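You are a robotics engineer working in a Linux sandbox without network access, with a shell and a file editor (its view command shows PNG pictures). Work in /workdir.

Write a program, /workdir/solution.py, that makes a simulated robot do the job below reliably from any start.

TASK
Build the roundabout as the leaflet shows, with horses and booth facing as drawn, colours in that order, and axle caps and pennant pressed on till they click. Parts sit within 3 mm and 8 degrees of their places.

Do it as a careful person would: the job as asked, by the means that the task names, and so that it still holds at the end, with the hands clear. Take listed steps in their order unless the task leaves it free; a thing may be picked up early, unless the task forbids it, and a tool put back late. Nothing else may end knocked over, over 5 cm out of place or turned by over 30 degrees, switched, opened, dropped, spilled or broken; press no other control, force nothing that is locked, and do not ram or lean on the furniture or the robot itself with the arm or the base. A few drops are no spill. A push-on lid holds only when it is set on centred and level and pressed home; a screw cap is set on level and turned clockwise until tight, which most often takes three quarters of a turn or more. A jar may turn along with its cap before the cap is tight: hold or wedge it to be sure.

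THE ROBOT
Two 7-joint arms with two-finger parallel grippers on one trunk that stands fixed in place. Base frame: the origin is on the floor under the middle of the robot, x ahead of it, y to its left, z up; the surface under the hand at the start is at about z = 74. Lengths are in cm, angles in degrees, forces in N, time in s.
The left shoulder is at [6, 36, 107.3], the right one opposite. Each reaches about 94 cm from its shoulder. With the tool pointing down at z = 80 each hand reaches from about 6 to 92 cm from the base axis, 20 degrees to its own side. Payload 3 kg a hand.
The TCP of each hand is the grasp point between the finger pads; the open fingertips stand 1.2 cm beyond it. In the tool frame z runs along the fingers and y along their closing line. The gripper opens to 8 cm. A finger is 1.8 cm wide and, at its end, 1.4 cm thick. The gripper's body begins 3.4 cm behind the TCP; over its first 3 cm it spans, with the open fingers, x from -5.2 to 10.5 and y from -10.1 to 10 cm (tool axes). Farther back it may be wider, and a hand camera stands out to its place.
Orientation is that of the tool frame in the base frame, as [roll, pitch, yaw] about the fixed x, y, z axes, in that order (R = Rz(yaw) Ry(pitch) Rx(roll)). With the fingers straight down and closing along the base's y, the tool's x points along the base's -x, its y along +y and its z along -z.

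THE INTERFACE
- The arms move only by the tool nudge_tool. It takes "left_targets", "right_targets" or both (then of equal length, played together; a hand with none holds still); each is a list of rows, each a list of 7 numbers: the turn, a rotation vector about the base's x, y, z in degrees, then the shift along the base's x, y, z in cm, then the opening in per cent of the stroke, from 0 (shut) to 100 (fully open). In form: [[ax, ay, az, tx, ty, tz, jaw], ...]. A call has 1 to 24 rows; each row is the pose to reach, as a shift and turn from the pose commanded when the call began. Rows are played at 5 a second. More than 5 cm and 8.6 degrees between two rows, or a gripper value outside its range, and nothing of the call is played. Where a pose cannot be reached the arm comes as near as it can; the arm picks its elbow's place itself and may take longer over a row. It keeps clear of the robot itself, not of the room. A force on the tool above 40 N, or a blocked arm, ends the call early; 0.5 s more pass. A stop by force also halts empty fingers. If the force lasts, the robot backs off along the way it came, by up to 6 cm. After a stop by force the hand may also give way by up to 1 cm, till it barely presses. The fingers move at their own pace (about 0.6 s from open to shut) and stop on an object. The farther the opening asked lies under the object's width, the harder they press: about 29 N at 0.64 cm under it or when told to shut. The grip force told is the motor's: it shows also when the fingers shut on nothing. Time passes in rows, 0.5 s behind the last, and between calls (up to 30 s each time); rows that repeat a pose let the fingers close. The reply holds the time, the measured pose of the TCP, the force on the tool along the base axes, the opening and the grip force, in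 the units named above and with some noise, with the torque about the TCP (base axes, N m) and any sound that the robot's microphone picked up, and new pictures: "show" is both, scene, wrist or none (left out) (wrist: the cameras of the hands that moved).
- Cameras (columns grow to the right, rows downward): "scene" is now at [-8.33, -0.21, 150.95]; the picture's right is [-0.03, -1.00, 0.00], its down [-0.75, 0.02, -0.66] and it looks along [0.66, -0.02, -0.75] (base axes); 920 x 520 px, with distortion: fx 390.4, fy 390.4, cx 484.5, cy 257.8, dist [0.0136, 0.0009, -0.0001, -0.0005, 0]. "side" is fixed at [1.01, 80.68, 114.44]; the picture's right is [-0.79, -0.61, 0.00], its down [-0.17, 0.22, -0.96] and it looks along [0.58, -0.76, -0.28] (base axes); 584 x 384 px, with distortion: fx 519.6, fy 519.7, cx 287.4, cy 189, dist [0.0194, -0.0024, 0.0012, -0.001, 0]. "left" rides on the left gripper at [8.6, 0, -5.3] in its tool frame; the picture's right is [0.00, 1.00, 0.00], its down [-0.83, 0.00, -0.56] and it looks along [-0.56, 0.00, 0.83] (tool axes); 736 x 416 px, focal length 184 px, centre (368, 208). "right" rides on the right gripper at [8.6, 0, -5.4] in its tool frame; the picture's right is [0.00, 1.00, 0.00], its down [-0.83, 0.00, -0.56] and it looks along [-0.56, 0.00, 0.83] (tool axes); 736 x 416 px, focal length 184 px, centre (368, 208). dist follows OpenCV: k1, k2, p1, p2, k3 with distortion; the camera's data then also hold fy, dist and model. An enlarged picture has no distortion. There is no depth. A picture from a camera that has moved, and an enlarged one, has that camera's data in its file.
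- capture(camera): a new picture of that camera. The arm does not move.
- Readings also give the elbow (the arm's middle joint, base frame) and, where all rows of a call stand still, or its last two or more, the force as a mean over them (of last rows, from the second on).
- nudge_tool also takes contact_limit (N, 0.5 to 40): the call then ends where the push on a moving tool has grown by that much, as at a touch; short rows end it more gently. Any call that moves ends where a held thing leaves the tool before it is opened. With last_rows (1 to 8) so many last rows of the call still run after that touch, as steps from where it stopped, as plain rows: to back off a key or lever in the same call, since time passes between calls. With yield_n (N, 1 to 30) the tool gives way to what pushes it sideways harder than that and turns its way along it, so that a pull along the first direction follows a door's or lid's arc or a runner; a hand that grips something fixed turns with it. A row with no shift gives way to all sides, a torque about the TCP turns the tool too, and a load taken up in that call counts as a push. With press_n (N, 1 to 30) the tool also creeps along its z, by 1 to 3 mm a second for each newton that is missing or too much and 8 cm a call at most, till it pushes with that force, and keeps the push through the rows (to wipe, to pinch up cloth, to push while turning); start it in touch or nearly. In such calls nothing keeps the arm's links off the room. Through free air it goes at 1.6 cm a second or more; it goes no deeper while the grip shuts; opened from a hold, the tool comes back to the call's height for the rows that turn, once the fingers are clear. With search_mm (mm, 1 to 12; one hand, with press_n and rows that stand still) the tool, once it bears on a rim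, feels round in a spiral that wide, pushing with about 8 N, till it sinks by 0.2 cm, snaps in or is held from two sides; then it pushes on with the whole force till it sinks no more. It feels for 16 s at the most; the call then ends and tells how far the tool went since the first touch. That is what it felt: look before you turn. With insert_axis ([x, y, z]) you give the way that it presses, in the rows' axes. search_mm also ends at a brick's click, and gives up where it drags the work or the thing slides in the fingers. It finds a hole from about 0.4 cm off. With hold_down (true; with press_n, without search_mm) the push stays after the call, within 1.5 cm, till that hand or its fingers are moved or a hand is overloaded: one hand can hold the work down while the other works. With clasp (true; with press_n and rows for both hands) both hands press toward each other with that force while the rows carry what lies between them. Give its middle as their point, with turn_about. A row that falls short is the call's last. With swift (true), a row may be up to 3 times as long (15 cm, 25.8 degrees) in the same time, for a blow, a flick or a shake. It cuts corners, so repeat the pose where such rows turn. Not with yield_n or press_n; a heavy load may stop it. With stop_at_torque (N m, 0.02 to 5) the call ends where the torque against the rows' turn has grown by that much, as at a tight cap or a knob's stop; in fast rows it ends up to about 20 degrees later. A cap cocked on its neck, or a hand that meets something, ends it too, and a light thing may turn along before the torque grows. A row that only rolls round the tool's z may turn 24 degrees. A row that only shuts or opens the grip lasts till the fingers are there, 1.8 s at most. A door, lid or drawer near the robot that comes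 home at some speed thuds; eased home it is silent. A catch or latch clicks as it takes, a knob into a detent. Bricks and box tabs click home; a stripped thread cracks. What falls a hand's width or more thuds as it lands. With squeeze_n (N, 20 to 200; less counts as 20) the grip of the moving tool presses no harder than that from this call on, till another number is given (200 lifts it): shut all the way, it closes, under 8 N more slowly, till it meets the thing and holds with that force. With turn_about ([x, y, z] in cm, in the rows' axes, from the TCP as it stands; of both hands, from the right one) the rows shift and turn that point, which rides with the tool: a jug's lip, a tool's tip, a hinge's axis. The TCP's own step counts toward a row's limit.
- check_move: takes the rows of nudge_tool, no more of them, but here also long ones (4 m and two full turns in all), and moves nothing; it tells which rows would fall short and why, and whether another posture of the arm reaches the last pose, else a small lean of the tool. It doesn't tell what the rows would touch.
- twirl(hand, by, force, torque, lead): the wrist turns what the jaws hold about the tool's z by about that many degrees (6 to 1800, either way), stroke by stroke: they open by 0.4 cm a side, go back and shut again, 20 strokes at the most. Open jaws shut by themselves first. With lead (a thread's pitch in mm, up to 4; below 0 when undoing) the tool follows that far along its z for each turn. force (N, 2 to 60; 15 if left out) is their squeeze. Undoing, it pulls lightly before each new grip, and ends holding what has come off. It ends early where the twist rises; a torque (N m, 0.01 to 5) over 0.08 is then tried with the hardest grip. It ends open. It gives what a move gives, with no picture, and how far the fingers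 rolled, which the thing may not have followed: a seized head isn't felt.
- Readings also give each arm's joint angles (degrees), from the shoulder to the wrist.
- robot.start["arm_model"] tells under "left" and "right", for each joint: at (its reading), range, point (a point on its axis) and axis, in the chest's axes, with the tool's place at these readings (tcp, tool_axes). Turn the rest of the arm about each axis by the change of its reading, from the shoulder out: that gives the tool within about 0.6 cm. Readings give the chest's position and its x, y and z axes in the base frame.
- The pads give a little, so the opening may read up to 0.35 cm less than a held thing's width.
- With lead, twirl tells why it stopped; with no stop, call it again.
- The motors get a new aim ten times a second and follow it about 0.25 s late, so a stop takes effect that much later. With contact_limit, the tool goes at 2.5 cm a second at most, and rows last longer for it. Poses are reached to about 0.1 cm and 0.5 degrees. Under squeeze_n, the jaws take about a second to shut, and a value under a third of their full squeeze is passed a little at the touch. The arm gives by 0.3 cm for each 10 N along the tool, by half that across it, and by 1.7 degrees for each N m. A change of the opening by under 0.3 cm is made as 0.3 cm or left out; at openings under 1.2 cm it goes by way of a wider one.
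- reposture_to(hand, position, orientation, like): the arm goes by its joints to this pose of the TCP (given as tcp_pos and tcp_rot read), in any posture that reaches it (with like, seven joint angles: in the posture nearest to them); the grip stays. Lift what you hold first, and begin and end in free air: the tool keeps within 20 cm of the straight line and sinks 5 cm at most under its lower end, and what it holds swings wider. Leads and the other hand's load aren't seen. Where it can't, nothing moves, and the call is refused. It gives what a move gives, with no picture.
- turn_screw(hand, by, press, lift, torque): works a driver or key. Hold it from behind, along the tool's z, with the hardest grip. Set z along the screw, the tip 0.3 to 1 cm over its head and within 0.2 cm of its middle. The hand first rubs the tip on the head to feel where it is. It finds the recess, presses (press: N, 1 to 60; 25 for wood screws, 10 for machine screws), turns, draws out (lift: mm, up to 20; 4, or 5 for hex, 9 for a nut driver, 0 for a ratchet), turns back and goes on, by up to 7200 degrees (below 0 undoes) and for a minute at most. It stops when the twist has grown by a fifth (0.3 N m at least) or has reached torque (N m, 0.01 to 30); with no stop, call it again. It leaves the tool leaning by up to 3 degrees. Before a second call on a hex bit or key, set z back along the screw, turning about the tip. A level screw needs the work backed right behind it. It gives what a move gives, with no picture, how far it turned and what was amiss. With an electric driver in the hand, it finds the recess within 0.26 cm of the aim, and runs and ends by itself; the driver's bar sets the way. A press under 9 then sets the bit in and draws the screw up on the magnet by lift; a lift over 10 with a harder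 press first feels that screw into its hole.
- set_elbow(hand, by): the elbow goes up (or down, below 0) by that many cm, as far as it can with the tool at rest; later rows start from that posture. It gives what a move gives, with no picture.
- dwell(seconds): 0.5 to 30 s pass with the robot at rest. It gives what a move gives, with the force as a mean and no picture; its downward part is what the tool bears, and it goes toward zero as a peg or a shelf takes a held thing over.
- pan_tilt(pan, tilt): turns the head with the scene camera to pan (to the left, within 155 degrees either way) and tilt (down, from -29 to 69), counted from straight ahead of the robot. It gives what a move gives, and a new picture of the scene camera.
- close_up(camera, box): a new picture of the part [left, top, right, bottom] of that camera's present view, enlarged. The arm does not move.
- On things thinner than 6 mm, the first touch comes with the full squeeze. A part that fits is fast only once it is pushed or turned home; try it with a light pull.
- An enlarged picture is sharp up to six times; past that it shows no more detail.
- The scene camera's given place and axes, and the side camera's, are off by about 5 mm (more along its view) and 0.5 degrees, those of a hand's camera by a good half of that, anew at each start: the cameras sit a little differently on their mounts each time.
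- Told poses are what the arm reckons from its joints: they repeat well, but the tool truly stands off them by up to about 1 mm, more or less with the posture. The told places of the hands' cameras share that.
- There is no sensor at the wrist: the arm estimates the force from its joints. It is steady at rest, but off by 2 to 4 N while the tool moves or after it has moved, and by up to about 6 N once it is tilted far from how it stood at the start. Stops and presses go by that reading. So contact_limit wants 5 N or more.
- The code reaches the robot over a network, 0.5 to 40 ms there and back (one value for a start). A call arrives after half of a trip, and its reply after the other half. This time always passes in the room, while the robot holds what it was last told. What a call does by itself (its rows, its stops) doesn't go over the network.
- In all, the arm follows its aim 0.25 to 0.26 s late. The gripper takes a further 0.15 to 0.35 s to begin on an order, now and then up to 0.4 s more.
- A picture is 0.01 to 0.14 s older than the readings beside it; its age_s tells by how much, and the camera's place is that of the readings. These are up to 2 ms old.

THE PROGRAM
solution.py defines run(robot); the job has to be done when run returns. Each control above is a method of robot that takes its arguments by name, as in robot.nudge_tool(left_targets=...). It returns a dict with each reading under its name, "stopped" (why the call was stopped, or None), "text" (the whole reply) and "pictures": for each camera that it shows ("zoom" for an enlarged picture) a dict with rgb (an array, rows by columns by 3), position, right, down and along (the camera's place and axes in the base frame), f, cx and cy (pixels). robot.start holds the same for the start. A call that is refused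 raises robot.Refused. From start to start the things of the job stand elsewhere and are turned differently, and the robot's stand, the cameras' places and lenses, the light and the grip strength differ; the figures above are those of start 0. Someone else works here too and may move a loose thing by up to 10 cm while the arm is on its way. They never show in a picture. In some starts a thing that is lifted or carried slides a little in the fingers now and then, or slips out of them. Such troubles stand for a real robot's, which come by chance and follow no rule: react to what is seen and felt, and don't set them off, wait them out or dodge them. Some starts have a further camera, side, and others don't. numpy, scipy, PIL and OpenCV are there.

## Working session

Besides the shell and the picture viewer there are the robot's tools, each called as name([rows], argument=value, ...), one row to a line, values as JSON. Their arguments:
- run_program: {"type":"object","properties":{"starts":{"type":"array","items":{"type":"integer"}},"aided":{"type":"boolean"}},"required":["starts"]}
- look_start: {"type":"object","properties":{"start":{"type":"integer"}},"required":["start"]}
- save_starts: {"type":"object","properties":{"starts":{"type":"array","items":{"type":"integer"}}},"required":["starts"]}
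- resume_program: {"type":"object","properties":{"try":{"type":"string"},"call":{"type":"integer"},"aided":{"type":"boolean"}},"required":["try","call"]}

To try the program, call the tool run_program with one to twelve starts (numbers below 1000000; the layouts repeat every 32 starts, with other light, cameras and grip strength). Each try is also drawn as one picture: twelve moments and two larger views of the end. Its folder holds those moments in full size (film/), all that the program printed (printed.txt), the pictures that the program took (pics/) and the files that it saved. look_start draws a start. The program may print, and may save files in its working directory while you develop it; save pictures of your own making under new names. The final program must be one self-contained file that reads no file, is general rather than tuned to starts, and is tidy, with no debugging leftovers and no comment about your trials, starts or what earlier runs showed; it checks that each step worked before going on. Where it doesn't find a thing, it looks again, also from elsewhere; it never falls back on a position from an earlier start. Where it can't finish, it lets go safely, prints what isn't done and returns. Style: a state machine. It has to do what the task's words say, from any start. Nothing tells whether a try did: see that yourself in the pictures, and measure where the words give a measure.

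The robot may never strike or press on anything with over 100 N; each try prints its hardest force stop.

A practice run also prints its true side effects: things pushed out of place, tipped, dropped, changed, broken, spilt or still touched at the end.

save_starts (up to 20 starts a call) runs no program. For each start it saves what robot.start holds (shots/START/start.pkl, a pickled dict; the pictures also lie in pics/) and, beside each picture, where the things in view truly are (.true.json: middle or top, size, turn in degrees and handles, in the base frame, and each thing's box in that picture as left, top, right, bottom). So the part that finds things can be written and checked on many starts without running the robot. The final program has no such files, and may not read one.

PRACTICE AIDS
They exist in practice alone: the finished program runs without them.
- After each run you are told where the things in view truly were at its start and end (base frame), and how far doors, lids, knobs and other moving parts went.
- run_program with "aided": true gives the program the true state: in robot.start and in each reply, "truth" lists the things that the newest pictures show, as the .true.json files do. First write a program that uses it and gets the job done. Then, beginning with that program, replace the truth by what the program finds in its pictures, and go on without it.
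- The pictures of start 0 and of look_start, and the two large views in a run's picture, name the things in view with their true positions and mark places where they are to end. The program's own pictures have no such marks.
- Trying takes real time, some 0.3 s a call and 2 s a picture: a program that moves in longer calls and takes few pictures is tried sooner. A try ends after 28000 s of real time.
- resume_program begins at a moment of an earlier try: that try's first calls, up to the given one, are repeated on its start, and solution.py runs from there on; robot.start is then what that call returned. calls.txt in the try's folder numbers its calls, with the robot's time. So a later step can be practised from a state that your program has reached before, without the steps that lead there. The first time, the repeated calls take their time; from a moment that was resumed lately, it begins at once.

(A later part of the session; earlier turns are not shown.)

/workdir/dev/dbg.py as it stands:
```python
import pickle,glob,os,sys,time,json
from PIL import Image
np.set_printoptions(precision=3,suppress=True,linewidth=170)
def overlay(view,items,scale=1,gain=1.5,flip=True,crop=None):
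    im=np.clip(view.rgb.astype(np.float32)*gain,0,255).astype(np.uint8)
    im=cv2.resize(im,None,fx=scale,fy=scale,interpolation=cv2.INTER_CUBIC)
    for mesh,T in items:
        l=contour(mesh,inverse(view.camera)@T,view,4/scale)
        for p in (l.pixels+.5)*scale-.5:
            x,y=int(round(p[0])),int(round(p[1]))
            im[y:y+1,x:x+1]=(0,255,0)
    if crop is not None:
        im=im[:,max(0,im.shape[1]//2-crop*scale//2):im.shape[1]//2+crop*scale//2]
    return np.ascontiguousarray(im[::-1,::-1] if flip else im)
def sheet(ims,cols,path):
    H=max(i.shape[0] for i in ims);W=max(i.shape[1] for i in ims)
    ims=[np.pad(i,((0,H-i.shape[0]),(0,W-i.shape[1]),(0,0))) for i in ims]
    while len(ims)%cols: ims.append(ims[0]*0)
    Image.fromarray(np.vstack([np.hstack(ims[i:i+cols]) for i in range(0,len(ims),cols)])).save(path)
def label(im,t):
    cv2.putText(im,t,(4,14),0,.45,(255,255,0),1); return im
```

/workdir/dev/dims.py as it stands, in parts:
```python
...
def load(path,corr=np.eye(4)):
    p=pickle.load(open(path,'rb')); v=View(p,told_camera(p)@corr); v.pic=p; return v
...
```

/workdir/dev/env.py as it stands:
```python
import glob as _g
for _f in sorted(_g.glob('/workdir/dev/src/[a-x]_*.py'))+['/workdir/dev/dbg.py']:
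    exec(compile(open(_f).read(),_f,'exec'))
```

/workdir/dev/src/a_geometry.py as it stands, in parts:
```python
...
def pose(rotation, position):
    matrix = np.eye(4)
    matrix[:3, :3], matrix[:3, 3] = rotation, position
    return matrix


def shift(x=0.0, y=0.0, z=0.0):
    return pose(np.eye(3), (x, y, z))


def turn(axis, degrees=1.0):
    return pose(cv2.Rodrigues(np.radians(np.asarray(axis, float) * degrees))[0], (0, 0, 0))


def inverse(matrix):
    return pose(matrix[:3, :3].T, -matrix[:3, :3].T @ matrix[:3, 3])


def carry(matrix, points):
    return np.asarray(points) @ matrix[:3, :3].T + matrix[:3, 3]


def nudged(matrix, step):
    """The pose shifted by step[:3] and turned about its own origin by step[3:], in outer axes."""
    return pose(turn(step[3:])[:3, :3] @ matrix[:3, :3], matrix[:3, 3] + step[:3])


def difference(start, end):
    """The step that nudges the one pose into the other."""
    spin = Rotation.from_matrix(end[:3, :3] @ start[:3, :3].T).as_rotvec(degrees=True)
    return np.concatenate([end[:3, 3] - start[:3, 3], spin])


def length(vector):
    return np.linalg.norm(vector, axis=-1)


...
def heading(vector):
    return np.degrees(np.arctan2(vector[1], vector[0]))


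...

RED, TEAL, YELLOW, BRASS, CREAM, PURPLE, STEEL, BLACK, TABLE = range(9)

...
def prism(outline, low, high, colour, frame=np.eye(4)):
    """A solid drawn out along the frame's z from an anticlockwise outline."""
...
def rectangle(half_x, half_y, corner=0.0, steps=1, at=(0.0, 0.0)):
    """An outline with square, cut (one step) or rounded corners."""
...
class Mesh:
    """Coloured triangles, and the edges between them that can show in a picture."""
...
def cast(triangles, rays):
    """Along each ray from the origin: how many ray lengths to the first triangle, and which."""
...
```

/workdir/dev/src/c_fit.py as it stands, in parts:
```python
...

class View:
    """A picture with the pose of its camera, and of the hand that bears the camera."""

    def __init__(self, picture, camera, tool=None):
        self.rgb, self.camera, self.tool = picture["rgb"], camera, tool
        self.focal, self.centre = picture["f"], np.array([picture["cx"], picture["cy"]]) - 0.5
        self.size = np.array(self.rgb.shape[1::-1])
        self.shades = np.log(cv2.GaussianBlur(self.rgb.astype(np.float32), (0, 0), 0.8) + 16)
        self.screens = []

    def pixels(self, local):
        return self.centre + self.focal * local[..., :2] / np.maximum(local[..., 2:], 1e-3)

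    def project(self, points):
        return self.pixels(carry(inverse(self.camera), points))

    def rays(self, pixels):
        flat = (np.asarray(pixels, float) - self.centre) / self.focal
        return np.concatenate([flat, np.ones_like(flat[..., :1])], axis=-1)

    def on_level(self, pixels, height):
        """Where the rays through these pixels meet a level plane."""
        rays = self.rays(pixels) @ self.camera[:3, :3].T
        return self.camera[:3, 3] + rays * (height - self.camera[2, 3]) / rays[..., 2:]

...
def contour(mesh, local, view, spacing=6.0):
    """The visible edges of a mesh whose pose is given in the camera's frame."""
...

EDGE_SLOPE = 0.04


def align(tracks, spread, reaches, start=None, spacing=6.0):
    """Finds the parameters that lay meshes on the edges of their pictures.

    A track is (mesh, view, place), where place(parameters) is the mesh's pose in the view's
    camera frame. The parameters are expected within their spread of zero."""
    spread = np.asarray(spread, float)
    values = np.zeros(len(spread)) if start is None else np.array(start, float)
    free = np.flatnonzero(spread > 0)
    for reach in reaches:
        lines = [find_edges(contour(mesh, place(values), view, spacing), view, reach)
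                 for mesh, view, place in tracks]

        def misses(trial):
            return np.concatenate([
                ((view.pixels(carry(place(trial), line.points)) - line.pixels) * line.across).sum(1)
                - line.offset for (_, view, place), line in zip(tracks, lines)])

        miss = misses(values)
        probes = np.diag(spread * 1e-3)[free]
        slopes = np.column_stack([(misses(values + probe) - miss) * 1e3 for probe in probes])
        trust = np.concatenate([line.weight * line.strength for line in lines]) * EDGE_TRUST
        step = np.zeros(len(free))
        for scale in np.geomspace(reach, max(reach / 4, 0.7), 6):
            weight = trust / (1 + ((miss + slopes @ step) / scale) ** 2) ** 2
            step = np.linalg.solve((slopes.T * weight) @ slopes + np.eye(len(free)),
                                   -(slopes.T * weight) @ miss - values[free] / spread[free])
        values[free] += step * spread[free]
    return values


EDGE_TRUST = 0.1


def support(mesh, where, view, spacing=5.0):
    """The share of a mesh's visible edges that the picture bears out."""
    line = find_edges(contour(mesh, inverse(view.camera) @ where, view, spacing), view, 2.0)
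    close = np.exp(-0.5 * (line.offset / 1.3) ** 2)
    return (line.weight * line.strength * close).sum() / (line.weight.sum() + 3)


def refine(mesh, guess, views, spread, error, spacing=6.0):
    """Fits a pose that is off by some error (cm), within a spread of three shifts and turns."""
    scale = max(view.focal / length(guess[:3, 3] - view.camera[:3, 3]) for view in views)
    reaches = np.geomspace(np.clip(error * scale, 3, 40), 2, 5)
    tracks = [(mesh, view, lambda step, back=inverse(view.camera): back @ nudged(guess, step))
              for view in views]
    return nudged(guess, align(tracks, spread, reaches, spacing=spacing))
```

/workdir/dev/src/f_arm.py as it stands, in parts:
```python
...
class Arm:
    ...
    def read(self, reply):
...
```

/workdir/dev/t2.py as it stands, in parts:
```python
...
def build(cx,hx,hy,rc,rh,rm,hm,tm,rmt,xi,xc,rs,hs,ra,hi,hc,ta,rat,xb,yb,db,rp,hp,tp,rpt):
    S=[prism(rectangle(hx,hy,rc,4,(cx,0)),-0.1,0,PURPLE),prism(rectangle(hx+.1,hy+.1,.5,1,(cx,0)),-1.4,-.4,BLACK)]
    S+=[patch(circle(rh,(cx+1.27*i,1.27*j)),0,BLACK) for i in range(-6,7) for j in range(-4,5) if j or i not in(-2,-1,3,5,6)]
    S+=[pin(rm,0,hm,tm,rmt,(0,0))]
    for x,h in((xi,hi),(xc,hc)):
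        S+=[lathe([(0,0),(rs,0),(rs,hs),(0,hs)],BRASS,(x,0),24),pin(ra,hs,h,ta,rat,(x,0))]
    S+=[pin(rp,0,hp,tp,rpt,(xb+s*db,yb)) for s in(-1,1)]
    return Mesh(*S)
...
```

View /workdir/dev/s1.png

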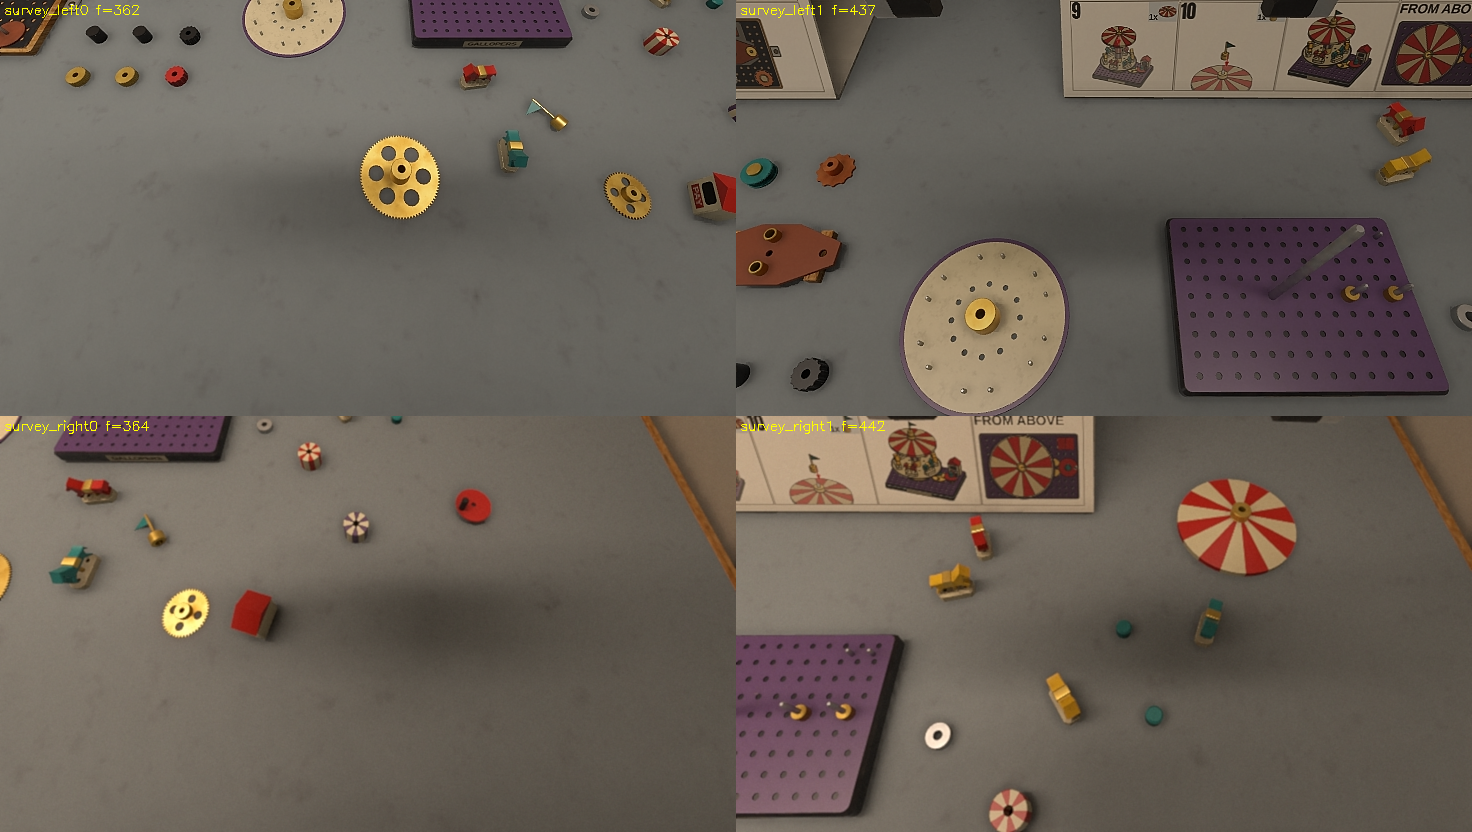

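View /workdir/dev/s2.png

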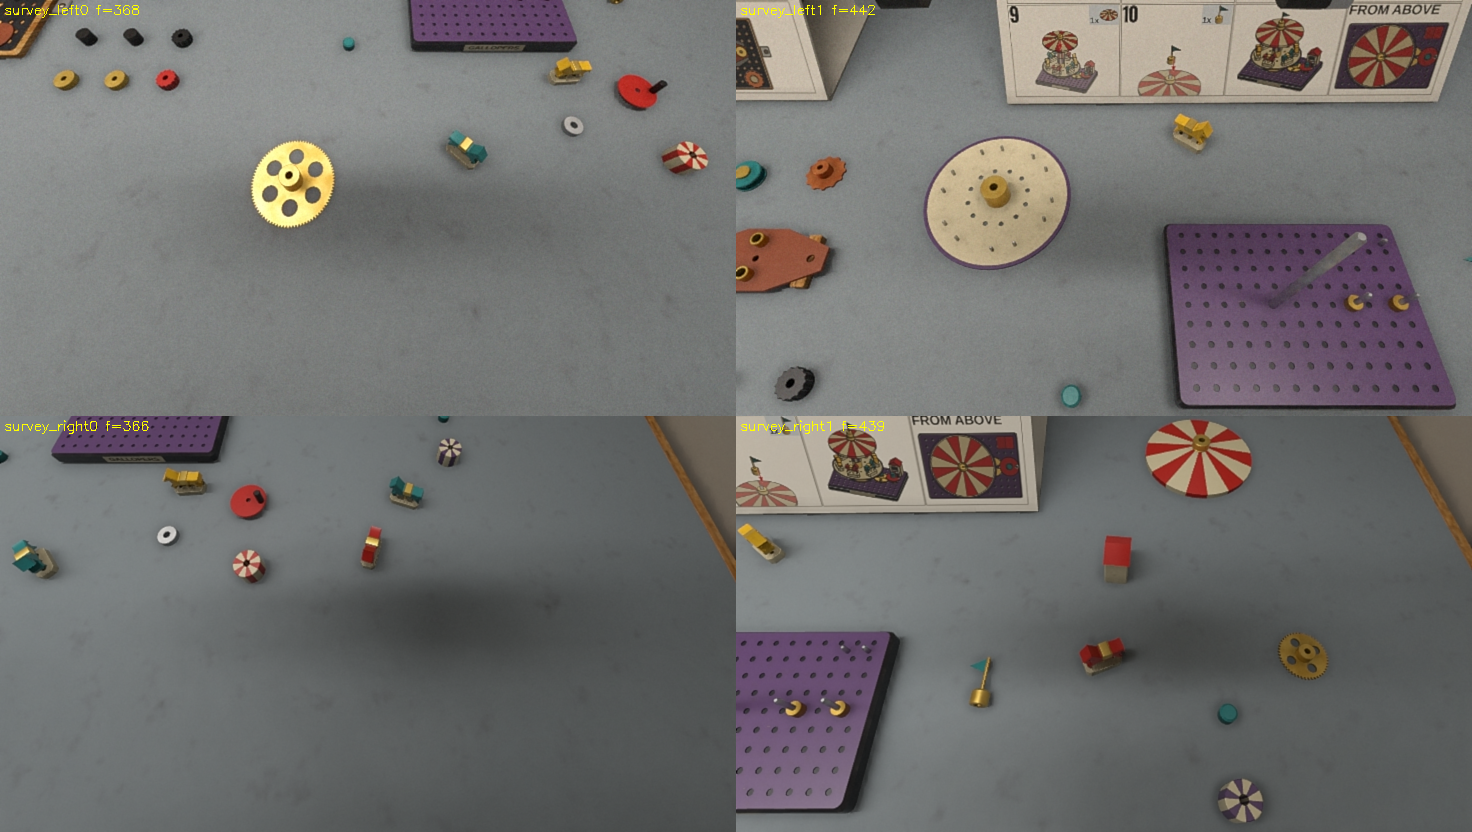

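View /workdir/start0/pics/000_scene.png

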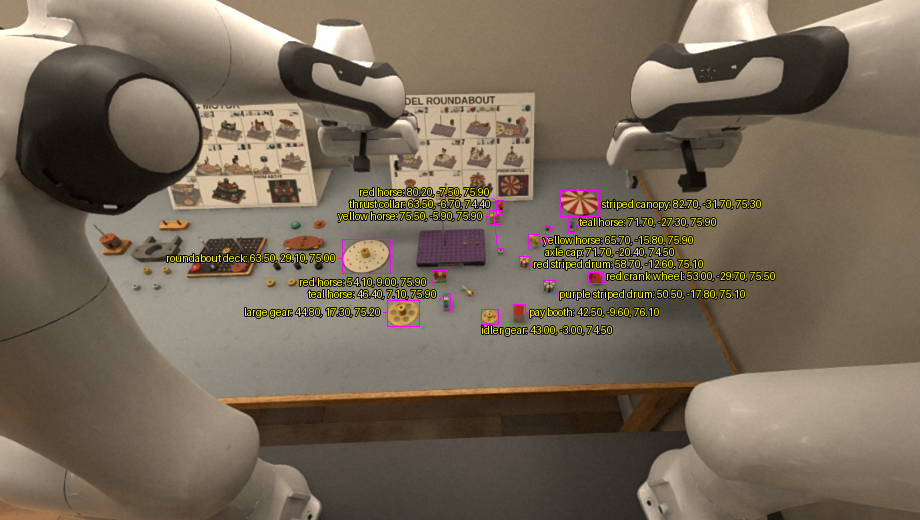

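```bash
cd /workdir/dev; cat > v1.py <<'EOF'
from env import *
ims=[]
for s in (1,):
    for n in ['cal_left0','cal_left1','cal_left2','cal_left3','fing_left0','fing_left1','cal_right0','cal_right1','cal_right2','cal_right3','fing_right0','fing_right1']:
        p=pickle.load(open(f'../runs/009_start{s}/{n}.pkl','rb')); ims.append(label(cv2.resize(np.ascontiguousarray(p['rgb'][::-1,::-1]),None,fx=.66,fy=.66,interpolation=cv2.INTER_AREA),n+f" f={p['f']:.0f}"))
sheet(ims,3,f's1.png')
ims=[]
for s in (0,1,2,18):
    p=pickle.load(open(f'../runs/009_start{s}/scene.pkl','rb')); ims.append(p['rgb'])
sheet(ims,2,'s2.png')
EOF
python v1.py
```

```text
(no output)
```

View /workdir/dev/s1.png

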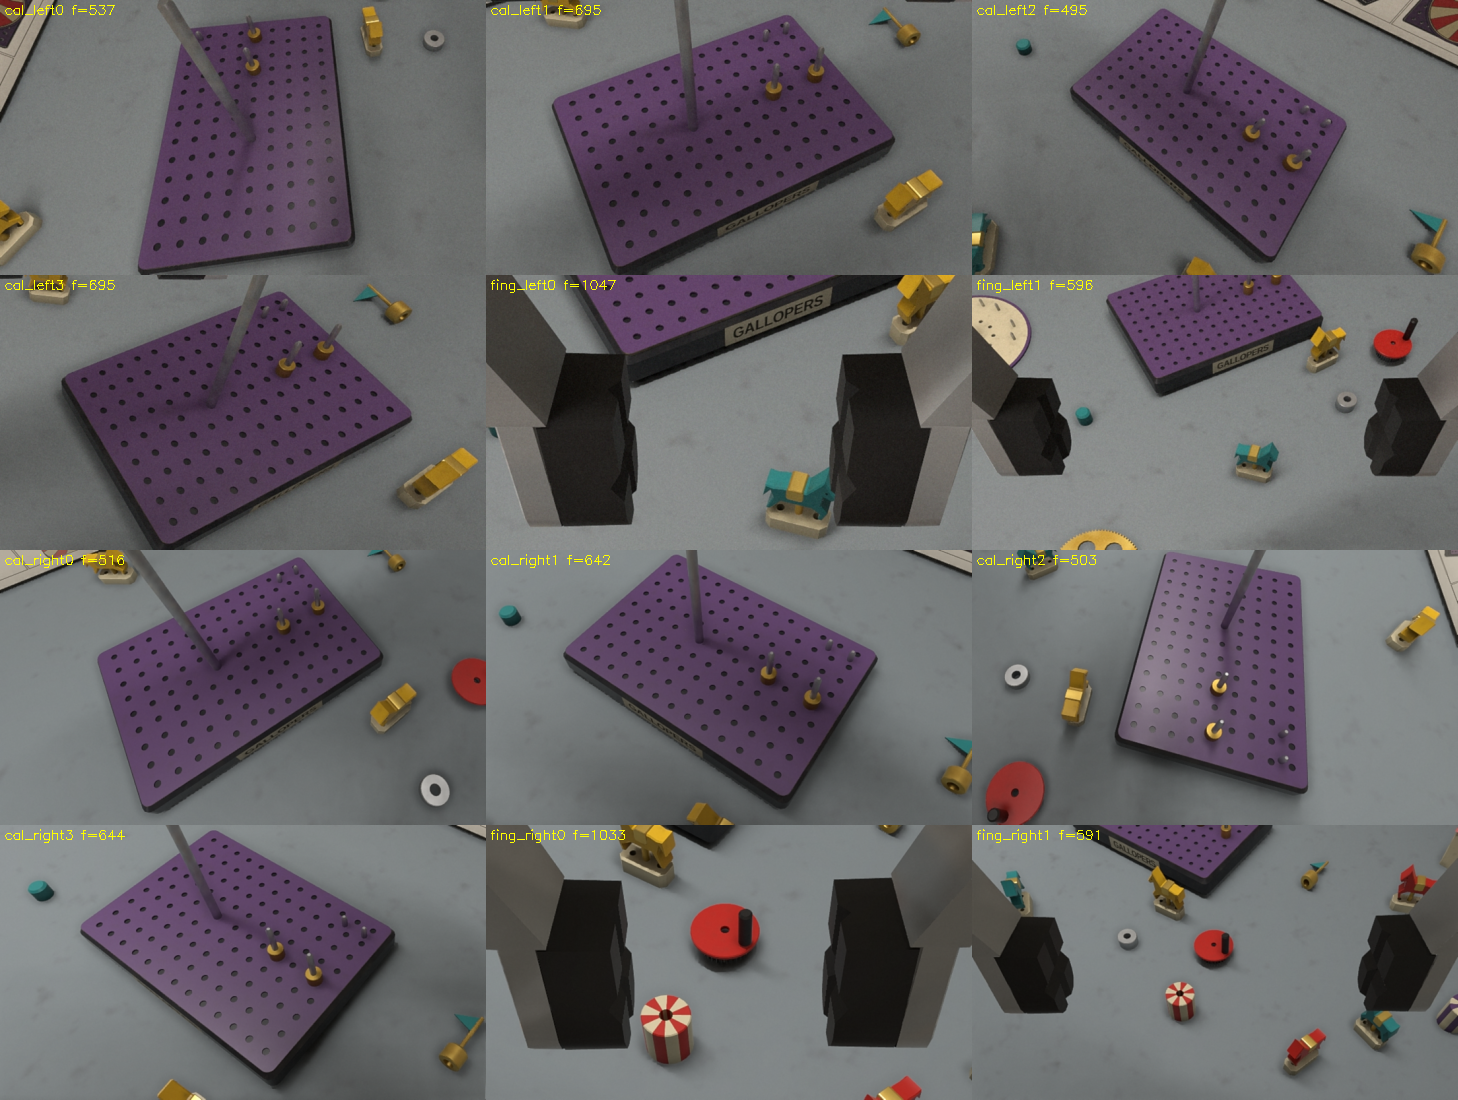

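View /workdir/dev/s2.png

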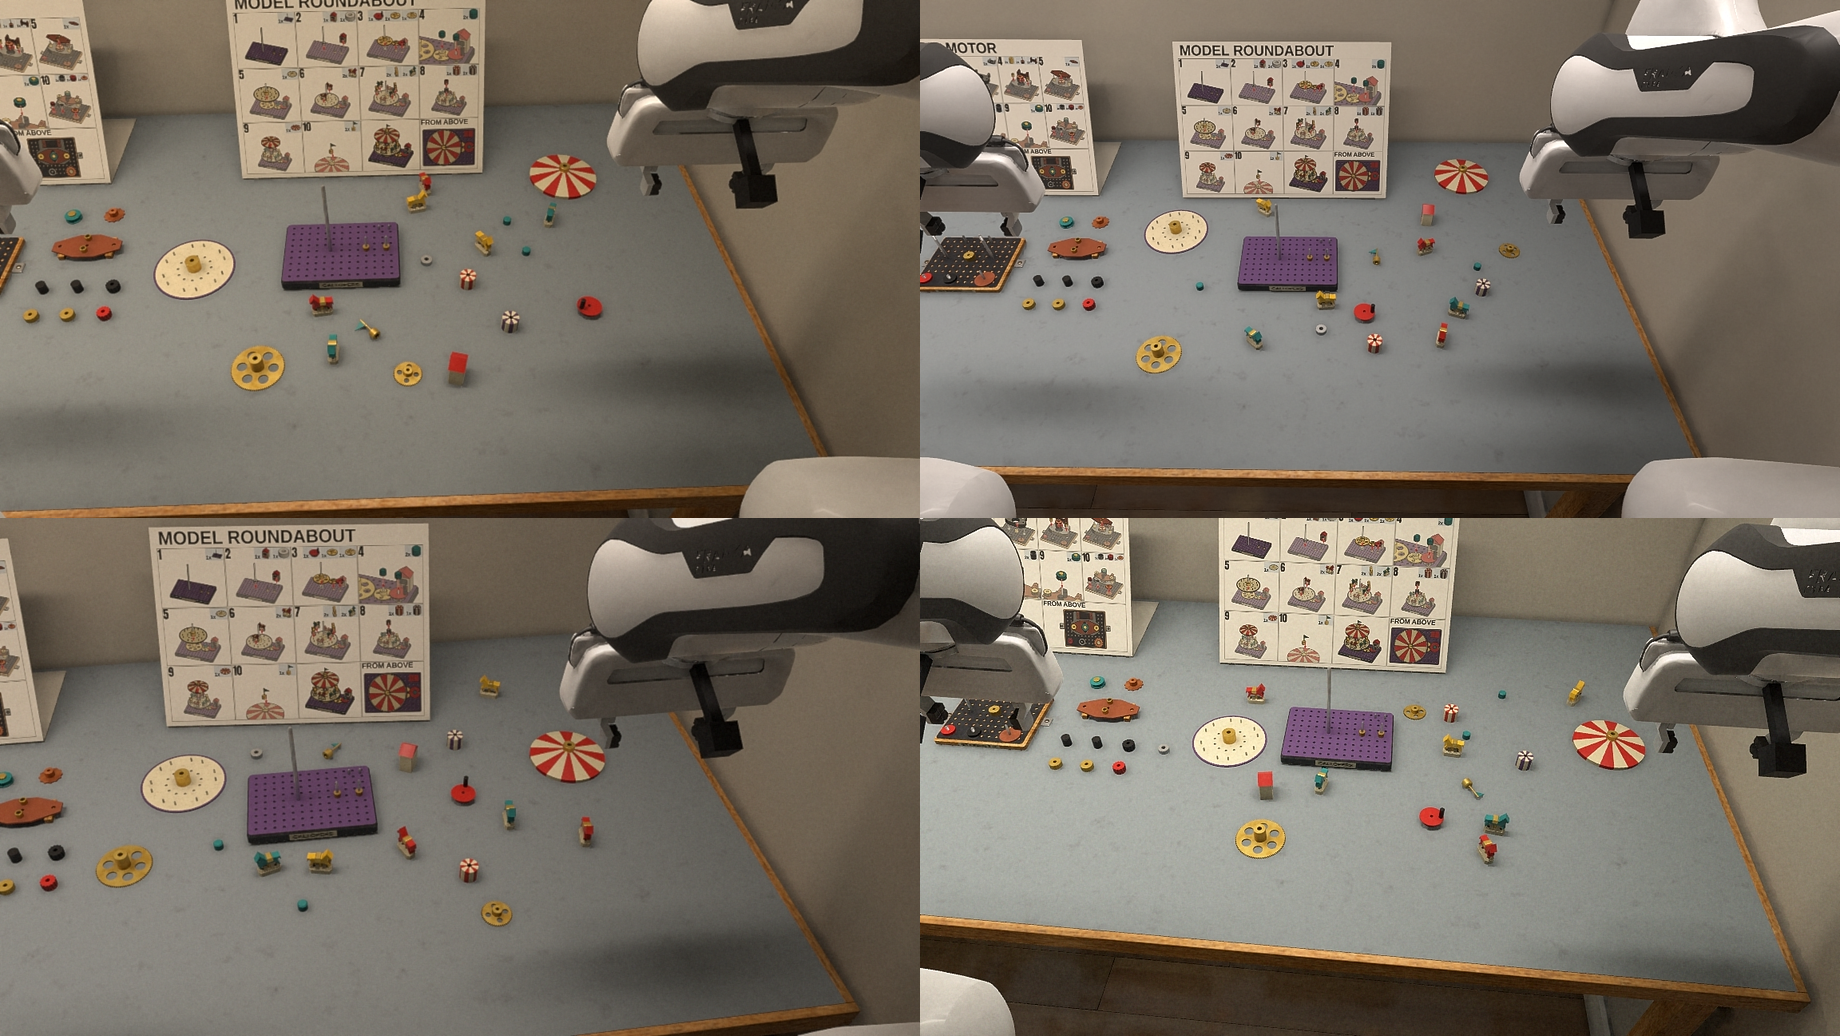

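```bash
cd /workdir/dev; cat > v1.py <<'EOF'
from env import *
ims=[]
for s in (0,1,2,18):
  for names in (['survey_left0','survey_left1'],['survey_right0','survey_right1'],['scene']):
    im=np.full((400,400,3),255,np.uint8)
    for n in names:
        p=pickle.load(open(f'../runs/009_start{s}/{n}.pkl','rb'))
        g=cv2.GaussianBlur(p['rgb'].astype(np.float32),(0,0),.8); sh=np.log(g+16)
        t=np.median(sh[200:400,200:600].reshape(-1,3),0) if n=='scene' else np.median(sh.reshape(-1,3),0)
        d=(sh-t).reshape(-1,3); a=(d[:,0]-d[:,1]); b=(d[:,2]-d[:,1])
        x=np.clip((a+1)*130,0,399).astype(int); y=np.clip((0.9-b)*130,0,399).astype(int)
        im[y,x]=np.clip(g.reshape(-1,3)*1.3,0,255)
    for k in (-.5,0,.5,1,1.5):
        cv2.line(im,(int((k+1)*130),0),(int((k+1)*130),399),(200,200,200)); cv2.line(im,(0,int((.9+k)*130)),(399,int((.9+k)*130)),(200,200,200))
    cv2.putText(im,f'{s} {names[0]} {np.exp(t).round()-16}',(4,390),0,.45,(0,0,0),1)
    ims.append(im)
sheet(ims,4,'s1.png')
EOF
python v1.py
```

```text
(no output)
```

View /workdir/dev/s1.png

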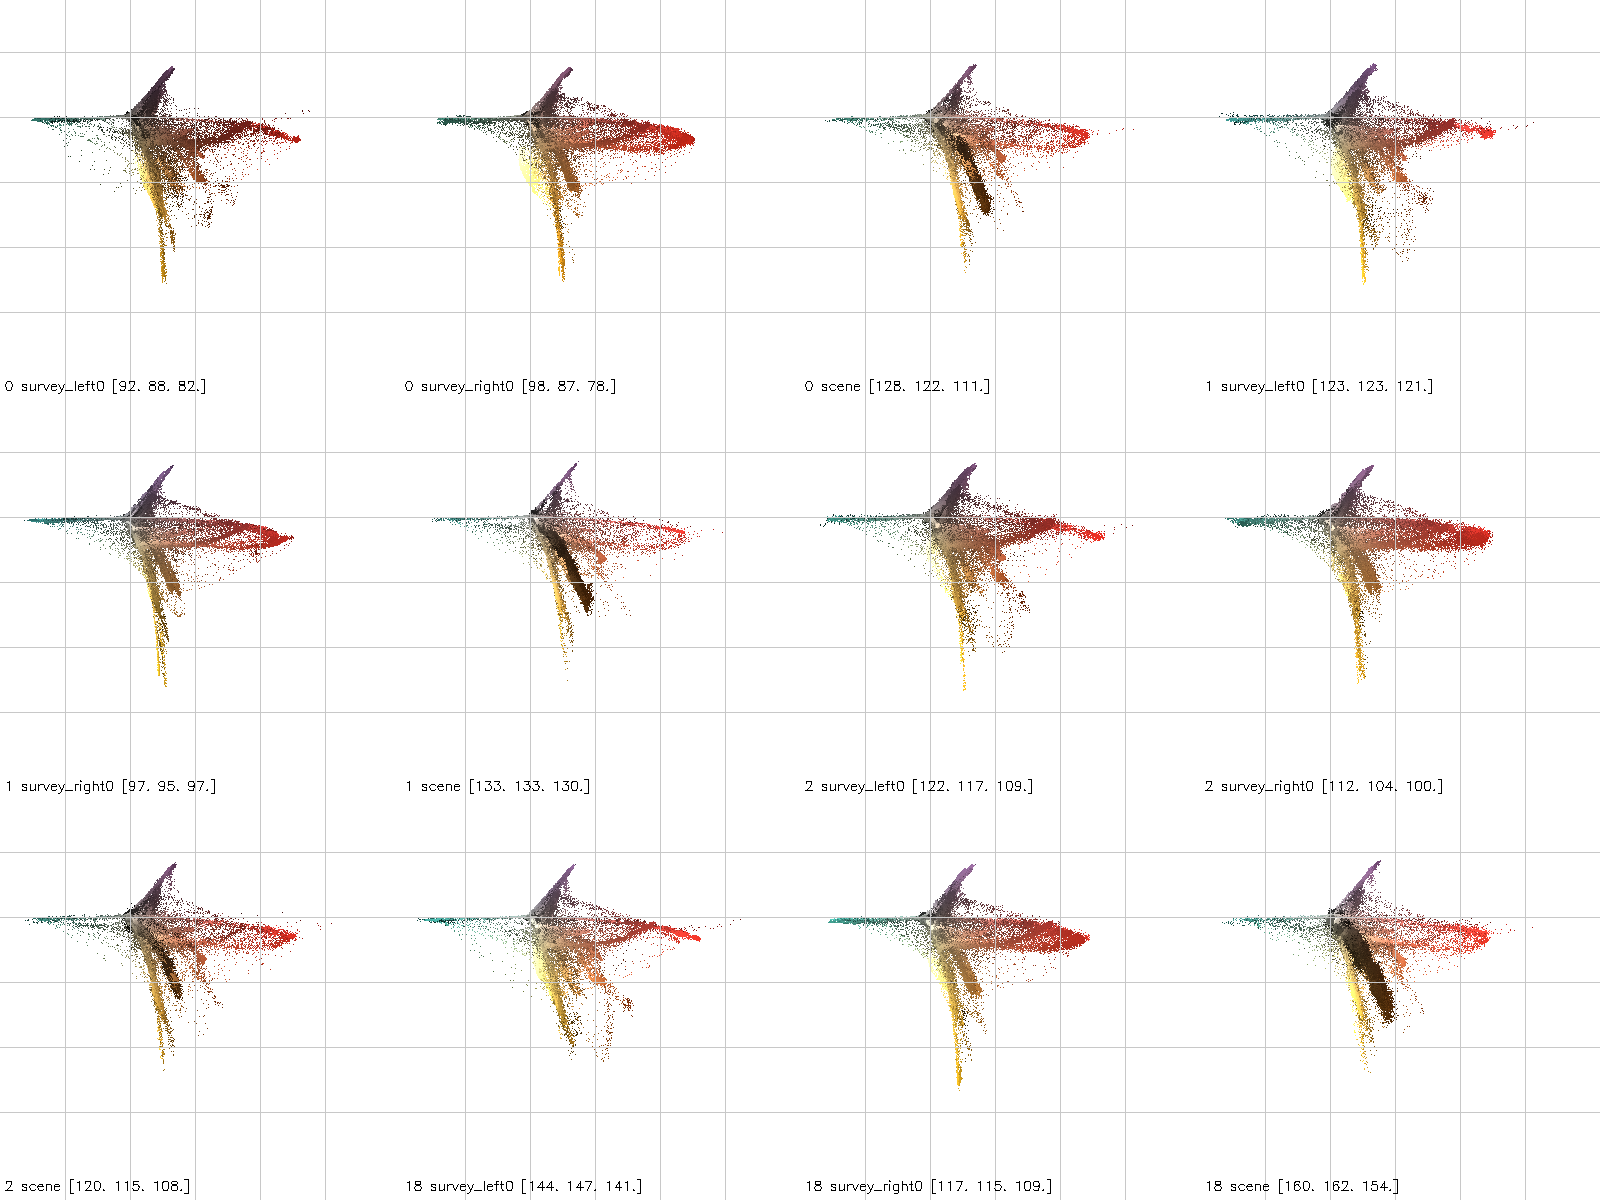

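```bash
cd /workdir/dev; python - <<'EOF'
import re
s=open('src/a_geometry.py').read()
s=s.replace("RED, TEAL, YELLOW, BRASS, CREAM, PURPLE, STEEL, BLACK, TABLE = range(9)","RED, TEAL, GOLD, PURPLE, CREAM, GREY = range(6)")
open('src/a_geometry.py','w').write(s)
s=open('src/c_fit.py').read()
old=s[s.index("class View:"):s.index("    def pixels(self, local):")]
new='''# Each colour is a stretch in the plane of log(red / green) and log(blue / green), the table at zero.
HUES = {RED: ((0.45, -0.05), (1.6, -0.16)), TEAL: ((-0.26, -0.01), (-1.0, -0.03)),
        GOLD: ((0.08, -0.48), (0.28, -1.4)), PURPLE: ((0.13, 0.16), (0.36, 0.42)),
        CREAM: ((0.08, -0.15), (0.13, -0.26)), GREY: ((0.0, 0.0), (0.01, 0.01))}
DIRECTIONS = 8
EDGE_SLOPE = 0.04
EDGE_TRUST = 0.1


def log_shades(rgb):
    return np.log(cv2.GaussianBlur(rgb.astype(np.float32), (0, 0), 0.8) + 16)


class View:
    """A picture with the pose of its camera and the table's shade as that camera sees it."""

    def __init__(self, picture, camera, table_shade=None, tool=None):
        self.rgb, self.camera, self.table_shade, self.tool = picture["rgb"], camera, table_shade, tool
        self.focal, self.centre = picture["f"], np.array([picture["cx"], picture["cy"]]) - 0.5
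        self.size = np.array(self.rgb.shape[1::-1])
        self.screens = []

    @functools.cached_property
    def shades(self):
        return log_shades(self.rgb)

    @functools.cached_property
    def colours(self):
        """For each colour, how much each pixel looks like it."""
        shades = self.shades - np.float32(self.table_shade)
        chroma = shades[..., ::2] - shades[..., 1:2]
        likeness = []
        for colour in range(len(HUES)):
            start, end = np.float32(HUES[colour])
            share = np.clip((chroma - start) @ (end - start) / length(end - start) ** 2, 0, 1)
            miss = length(chroma - start - share[..., None] * (end - start))
            likeness.append(1 / (1 + (miss / (0.08 + 0.06 * share)) ** 4))
        return np.array(likeness)

    @functools.cached_property
    def features(self):
        """The colours, and after them how clear an edge there is across each direction."""
        gx, gy = (cv2.Sobel(self.shades, -1, *order, scale=1 / 8) for order in ((1, 0), (0, 1)))
        slopes = [length(gx * np.float32(np.cos(a)) + gy * np.float32(np.sin(a)))
                  for a in np.arange(DIRECTIONS) * np.pi / DIRECTIONS]
        edges = [cv2.GaussianBlur(np.maximum(slope - other, 0) / (slope + EDGE_SLOPE), (0, 0), 0.7)
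                 for slope, other in zip(slopes, np.roll(slopes, DIRECTIONS // 2, axis=0))]
        return np.concatenate([self.colours, edges])

    def scale(self, point):
        """Pixels to the centimetre at a point."""
        return self.focal / max(carry(inverse(self.camera), point)[2], 1.0)

    def reduced(self, factor):
        """The same view with fewer pixels."""
        if factor > 0.9:
            return self
        rgb = cv2.resize(self.rgb, None, fx=factor, fy=factor, interpolation=cv2.INTER_AREA)
        cx, cy = (self.centre + 0.5) * factor
        small = View(dict(rgb=rgb, f=self.focal * factor, cx=cx, cy=cy), self.camera,
                     self.table_shade, self.tool)
        small.screens = self.screens
        return small

'''
s=s.replace(old,new).replace("EDGE_SLOPE = 0.04\n\n\ndef align","def align").replace("EDGE_TRUST = 0.1\n\n\ndef support","def support")
s=s.replace('''    scale = max(view.focal / length(guess[:3, 3] - view.camera[:3, 3]) for view in views)
''','''    scale = max(view.scale(guess[:3, 3]) for view in views)
''')
s+='''

def surface(mesh, local, view, count=250):
    """Pixels spread over the visible surface of a mesh, and the colours that they should have."""
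    corners = view.pixels(carry(local, mesh.vertices))
    low, high = np.clip(corners.min(0), 0, view.size - 1), np.clip(corners.max(0), 0, view.size - 1)
    step = max(np.sqrt(np.prod(high - low) / count), 1.0)
    pixels = np.stack(np.meshgrid(*(np.arange(a + step / 2, b, step) for a, b in zip(low, high))), -1)
    pixels = pixels.reshape(-1, 2)
    _, which = cast(np.concatenate([carry(local, mesh.triangles), *view.screens]), view.rays(pixels))
    own = (which >= 0) & (which < len(mesh.triangles))
    return pixels[own], mesh.colours[which[own]]


def colour_match(mesh, where, view):
    """The share of a mesh's visible surface that has the right colour in the picture."""
    pixels, colours = surface(mesh, inverse(view.camera) @ where, view)
    columns, rows = np.round(pixels).astype(int).T
    return view.colours[colours, rows, columns].sum() / (len(colours) + 2)


def search(mesh, guess, view, reach):
    """Slides a mesh level over the picture by up to a reach (cm): the best score and its pose."""
    local = inverse(view.camera) @ guess
    line = contour(mesh, local, view, 3.0)
    pixels, colours = surface(mesh, local, view)
    directions = np.round(np.radians(heading(line.across.T)) / np.pi * DIRECTIONS).astype(int)
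    channels = np.concatenate([colours, len(HUES) + directions % DIRECTIONS])
    weights = np.concatenate([np.full(len(colours), 0.4 / (len(colours) + 2)),
                              line.weight / (line.weight.sum() + 3)])
    spots = np.round(np.concatenate([pixels, line.pixels])).astype(int)
    middle = carry(guess, mesh.middle)
    span = int(np.ceil(reach * view.scale(middle)))
    scores = np.zeros((2 * span + 1, 2 * span + 1), np.float32)
    for channel, weight, (x, y) in zip(channels, weights.astype(np.float32), spots):
        left, top = max(x - span, 0), max(y - span, 0)
        window = view.features[channel, top:y + span + 1, left:x + span + 1]
        left, top = left - x + span, top - y + span
        scores[top:top + window.shape[0], left:left + window.shape[1]] += weight * window
    best = np.array(np.unravel_index(scores.argmax(), scores.shape))[::-1] - span
    return scores.max(), shift(*(view.on_level(view.project(middle) + best, middle[2]) - middle)) @ guess
'''
open('src/c_fit.py','w').write(s)
EOF
cat >> dbg.py <<'EOF'
def loadv(path,mount=None,shade=None):
    p=pickle.load(open(path,'rb'))
    cam=p['camera'] if mount is None else p['tool']@mount
    v=View(p,cam,shade,p['tool']); v.pic=p
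    if shade is None: v.table_shade=np.median(v.shades.reshape(-1,3),0)
    return v
EOF
sed -i 's/BRASS/GOLD/g; s/STEEL/GREY/g; s/BLACK/GREY/g; s/,TABLE)/,GREY)/g' t2.py t5.py
cat > v1.py <<'EOF'
from env import *
for s in (0,1,2,18):
  for side in('left','right'):
    out=[]
    for n in [f'survey_{side}0',f'survey_{side}1',f'cal_{side}0',f'cal_{side}1',f'cal_{side}2',f'fing_{side}1']:
        v=loadv(f'../runs/009_start{s}/{n}.pkl')
        if n.startswith('survey') and n.endswith('0'): t=v.table_shade
        v.table_shade=t
        m=(v.colours[GREY]>.3)&(v.shades[...,1]>t[1]-.5)
        d=np.median(v.shades[m],0)-t
        out.append(f'({d[0]-d[1]:+.3f},{d[2]-d[1]:+.3f},L{d[1]:+.2f})')
    print(s,side,*out)
EOF
python v1.py
```

```text
0 left (-0.003,+0.005,L+0.00) (-0.002,+0.004,L-0.13) (-0.002,+0.005,L-0.06) (-0.003,+0.004,L-0.14) (-0.002,+0.004,L-0.08) (-0.005,+0.006,L-0.03)
0 right (-0.016,+0.001,L+0.01) (-0.016,-0.001,L-0.09) (-0.015,+0.005,L+0.06) (-0.017,+0.002,L+0.14) (+0.005,+0.024,L+0.13) (-0.019,+0.003,L+0.09)
1 left (-0.002,+0.003,L+0.00) (-0.001,+0.002,L+0.00) (-0.003,+0.002,L-0.11) (-0.002,+0.003,L-0.13) (-0.002,+0.002,L-0.08) (-0.006,+0.004,L+0.05)
1 right (-0.015,-0.004,L+0.02) (-0.014,-0.007,L-0.02) (-0.015,-0.001,L+0.14) (-0.017,-0.002,L+0.19) (+0.007,+0.020,L+0.21) (-0.018,-0.001,L+0.20)
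2 left (-0.002,+0.004,L+0.01) (+0.001,+0.002,L-0.02) (-0.003,+0.004,L-0.07) (-0.002,+0.005,L-0.11) (-0.001,+0.004,L-0.02) (-0.004,+0.005,L+0.09)
2 right (-0.015,-0.001,L+0.02) (-0.013,-0.002,L+0.02) (-0.012,+0.002,L+0.05) (-0.016,+0.001,L+0.23) (-0.002,+0.014,L+0.14) (-0.016,+0.001,L+0.19)
18 left (-0.003,+0.003,L+0.00) (-0.002,+0.002,L+0.07) (-0.002,+0.006,L-0.02) (-0.004,+0.002,L-0.12) (-0.002,+0.003,L-0.10) (-0.005,+0.004,L+0.05)
18 right (-0.015,-0.003,L+0.02) (-0.016,-0.005,L-0.10) (-0.012,+0.002,L+0.04) (-0.014,+0.004,L+0.08) (+0.003,+0.020,L+0.11) (-0.015,+0.003,L+0.18)
```

```bash
cd /workdir/dev; python - <<'EOF'
s=open('src/c_fit.py').read()
s=s.replace('''def log_shades(rgb):
    return np.log(cv2.GaussianBlur(rgb.astype(np.float32), (0, 0), 0.8) + 16)


''','')
s=s.replace('"""A picture with the pose of its camera and the table\'s shade as that camera sees it."""','"""A picture with the pose of its camera and the table\'s hue as that camera sees it."""')
s=s.replace("table_shade","table_hue")
s=s.replace("        return log_shades(self.rgb)\n","""        return np.log(cv2.GaussianBlur(self.rgb.astype(np.float32), (0, 0), 0.8) + 16)

    @functools.cached_property
    def hues(self):
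        return self.shades[..., ::2] - self.shades[..., 1:2]

    def commonest_hue(self):
        hues = self.hues[::3, ::3].reshape(-1, 2)
        hue = np.median(hues, axis=0)
        for width in (0.1, 0.05, 0.03, 0.03):
            hue = np.average(hues, axis=0, weights=1 / (1 + (length(hues - hue) / width) ** 4))
        return hue
""")
s=s.replace("""        shades = self.shades - np.float32(self.table_hue)
        chroma = shades[..., ::2] - shades[..., 1:2]
""","""        chroma = self.hues - np.float32(self.table_hue)
""")
open('src/c_fit.py','w').write(s)
s=open('dbg.py').read()
s=s.replace("v.table_shade=np.median(v.shades.reshape(-1,3),0)","v.table_hue=v.commonest_hue()")
open('dbg.py','w').write(s)
EOF
cat > t6.py <<'EOF'
from dims import *
import t2
from scipy.optimize import least_squares
dims=dict(t2.dims,hm=13.0,hi=2.8,hc=2.8,xc=8.6,xb=8.3,rp=.2,hp=.9,tp=.19,rpt=.1,ta=.17,rs=.49)
BASE=t2.build(**dims)
def calib(s,side,show=False):
    R=f'../runs/009_start{s}/'
    hue=loadv(R+f'survey_{side}0.pkl').table_hue
    V=[loadv(R+f'cal_{side}{i}.pkl',None,hue) for i in range(4)]
    c=[float(x) for x in open(R+'printed.txt').readline().split('[')[1].split(']')[0].split()]
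    B0=shift(c[0],c[1]+1.7,75.92)@turn(Z,-90); Ts=[]
    for v in V:
        t=time.time(); r=v.reduced(12/v.scale(B0[:3,3])); sc,T=search(BASE,B0,r,2.5); t1=time.time()-t
        T=refine(BASE,T,[r],[.3,.3,.3,.7,.7,1],.3);T=refine(BASE,T,[v],[.3,.3,.3,.5,.5,1],.1); Ts.append(T)
        if show: print(round(sc,2),difference(B0,T),support(BASE,T,v).round(2),colour_match(BASE,T,v).round(2),round(t1,2),round(time.time()-t,2))
    B0=nudged(B0,np.r_[np.mean([difference(B0,T)[:2] for T in Ts],0),0,0,0,0])
    def place(i,v): return lambda x: inverse(shift(*x[12+3*i:15+3*i])@v.camera@nudged(np.eye(4),x[:6]))@nudged(B0,x[6:12])
    spread=np.r_[[.4]*3,[.5]*3,1,1,.02,.05,.05,2,[.02]*12]
    def res(x): return np.concatenate([difference(place(i,v)(x),inverse(v.camera)@Ts[i])/np.r_[[.005]*3,[.05]*3] for i,v in enumerate(V)]+[x/spread])
    x=least_squares(res,np.zeros(24)).x
    x=align([(BASE,v,place(i,v)) for i,v in enumerate(V)],spread,[3,2,2],start=x)
    mount=V[0].pic['told_mount']@nudged(np.eye(4),x[:6]); B=nudged(B0,x[6:12])
    print(s,side,'mount',mount[:3,3],x[3:6],'base',B[:3,3],x[9:12],'off',x[12:].round(2),[support(BASE,v.camera@place(i,v)(x),v).round(2).item() for i,v in enumerate(V)])
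    return mount,B,hue
if __name__=='__main__':
    out={}
    for s in(0,1,2,18):
        for side in('left','right'): out[s,side]=calib(s,side,s==0)
    pickle.dump(out,open('cal9.pkl','wb'))
EOF
python t6.py
```

```text
0.74 [ 0.077 -0.487 -0.702  0.185 -0.156  0.277] 0.88 0.92 0.06 0.23
0.75 [ 0.374 -0.203 -0.731  0.299  0.128  0.267] 0.85 0.89 0.04 0.22
0.71 [ 0.219  0.186 -0.772  0.078  0.359  0.225] 0.88 0.92 0.06 0.23
0.75 [ 0.022  0.245 -0.277  0.396  0.057  0.312] 0.54 0.86 0.05 0.22
0 left mount [ 8.838 -0.263 -6.064] [-0.13   0.671 -1.407] base [64.887  8.201 75.918] [0.    0.011 1.795] off [-0.01  0.   -0.   -0.   -0.    0.   -0.01 -0.01 -0.    0.02  0.01  0.01] [0.89, 0.85, 0.88, 0.39]
0.81 [ 0.194 -0.176 -0.199  0.403  0.247  0.147] 0.84 0.87 0.05 0.22
0.89 [ 0.048  0.236 -0.293  0.104  0.475  0.063] 0.83 0.89 0.05 0.22
0.82 [-0.334  0.189 -0.365 -0.269  0.348  0.078] 0.87 0.91 0.06 0.23
0.91 [ 0.027  0.228 -0.234  0.209  0.397  0.161] 0.85 0.9 0.05 0.22
0 right mount [ 9.039  0.015 -5.638] [-0.2   -0.396 -0.149] base [64.693  8.047 75.919] [0.    0.009 0.029] off [ 0.    0.02  0.   -0.   -0.01 -0.   -0.01  0.01  0.    0.01 -0.01 -0.  ] [0.83, 0.83, 0.87, 0.84]
1 left mount [ 8.684 -0.116 -5.548] [-0.341  0.083 -0.148] base [64.66   7.958 75.92 ] [0.008 0.02  0.078] off [-0.01 -0.   -0.    0.    0.   -0.   -0.   -0.01 -0.    0.    0.    0.  ] [0.87, 0.86, 0.87, 0.84]
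1 right mount [ 9.03  -0.058 -5.466] [-0.035  0.2    0.072] base [64.63   8.093 75.92 ] [0.001 0.019 0.147] off [-0.   -0.    0.   -0.    0.01  0.    0.01 -0.   -0.   -0.    0.    0.  ] [0.85, 0.83, 0.87, 0.86]
2 left mount [ 8.916  0.105 -5.392] [-0.148  0.053 -0.441] base [69.601  2.986 75.92 ] [ 0.014  0.009 -0.004] off [-0.   -0.    0.   -0.01 -0.   -0.01  0.   -0.   -0.    0.01  0.01  0.  ] [0.85, 0.83, 0.84, 0.81]
2 right mount [ 8.661 -0.12  -5.38 ] [-0.091 -0.007 -0.202] base [69.669  3.09  75.92 ] [-0.005  0.013  0.251] off [-0.   -0.01  0.    0.    0.    0.    0.01 -0.   -0.   -0.01  0.01 -0.  ] [0.82, 0.81, 0.85, 0.8]
18 left mount [ 8.794 -0.189 -5.394] [-0.073 -0.051 -0.071] base [74.694  7.85  75.92 ] [ 0.     0.021 -0.052] off [-0.01 -0.   -0.    0.    0.01 -0.   -0.   -0.01  0.    0.    0.   -0.  ] [0.87, 0.84, 0.87, 0.82]
18 right mount [ 8.463 -0.047 -5.214] [-0.04   0.008  0.023] base [74.734  7.989 75.92 ] [-0.01   0.011  0.064] off [-0.  0. -0.  0. -0. -0. -0. -0.  0. -0.  0.  0.] [0.85, 0.84, 0.88, 0.85]
```

```bash
cd /workdir/dev; sed -i 's|sc,T=search(BASE,B0,r,2.5)|sc,T=max((search(BASE,shift(z=h)@B0,r,2.5) for h in(-.6,0,.6)),key=lambda a:a[0])|' t6.py; python t6.py | head -5
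cat > t7.py <<'EOF'
from dims import *
cal=pickle.load(open('cal9.pkl','rb'))
def pads(o,x0=.875,z0=-.55,z1=1.2,y0=.1,y1=.87):
    return Mesh(*[prism(rectangle(x0,(y1-y0)/2,at=(0,s*(o/2+(y0+y1)/2))),z0,z1,GREY) for s in(-1,1)])
ims=[]
for s,side in((1,'left'),(18,'right')):
    for i in(0,1):
        v=loadv(f'../runs/009_start{s}/fing_{side}{i}.pkl',cal[s,side][0])
        ims.append(overlay(v,[(pads(v.pic['opening']),v.tool)],gain=3.5,scale=1)); print(v.pic['opening'])
sheet(ims,2,'s1.png')
EOF
python t7.py
```

```text
0.83 [ 0.08  -0.491 -0.712  0.121 -0.196  0.269] 0.88 0.92 0.12 0.33
0.86 [ 0.382 -0.207 -0.745  0.249  0.046  0.25 ] 0.85 0.89 0.1 0.3
0.88 [ 0.224  0.186 -0.781  0.099  0.268  0.231] 0.88 0.92 0.12 0.32
0.84 [ 0.416 -0.253 -0.814  0.228 -0.02   0.213] 0.84 0.91 0.1 0.3
0 left mount [ 8.84   0.004 -6.077] [-0.107 -0.303  0.037] base [64.837  7.984 75.918] [0.002 0.006 0.042] off [-0.    0.   -0.    0.   -0.01  0.   -0.   -0.    0.    0.    0.01  0.  ] [0.88, 0.85, 0.88, 0.84]
2.98
8.0
2.96
7.98
```

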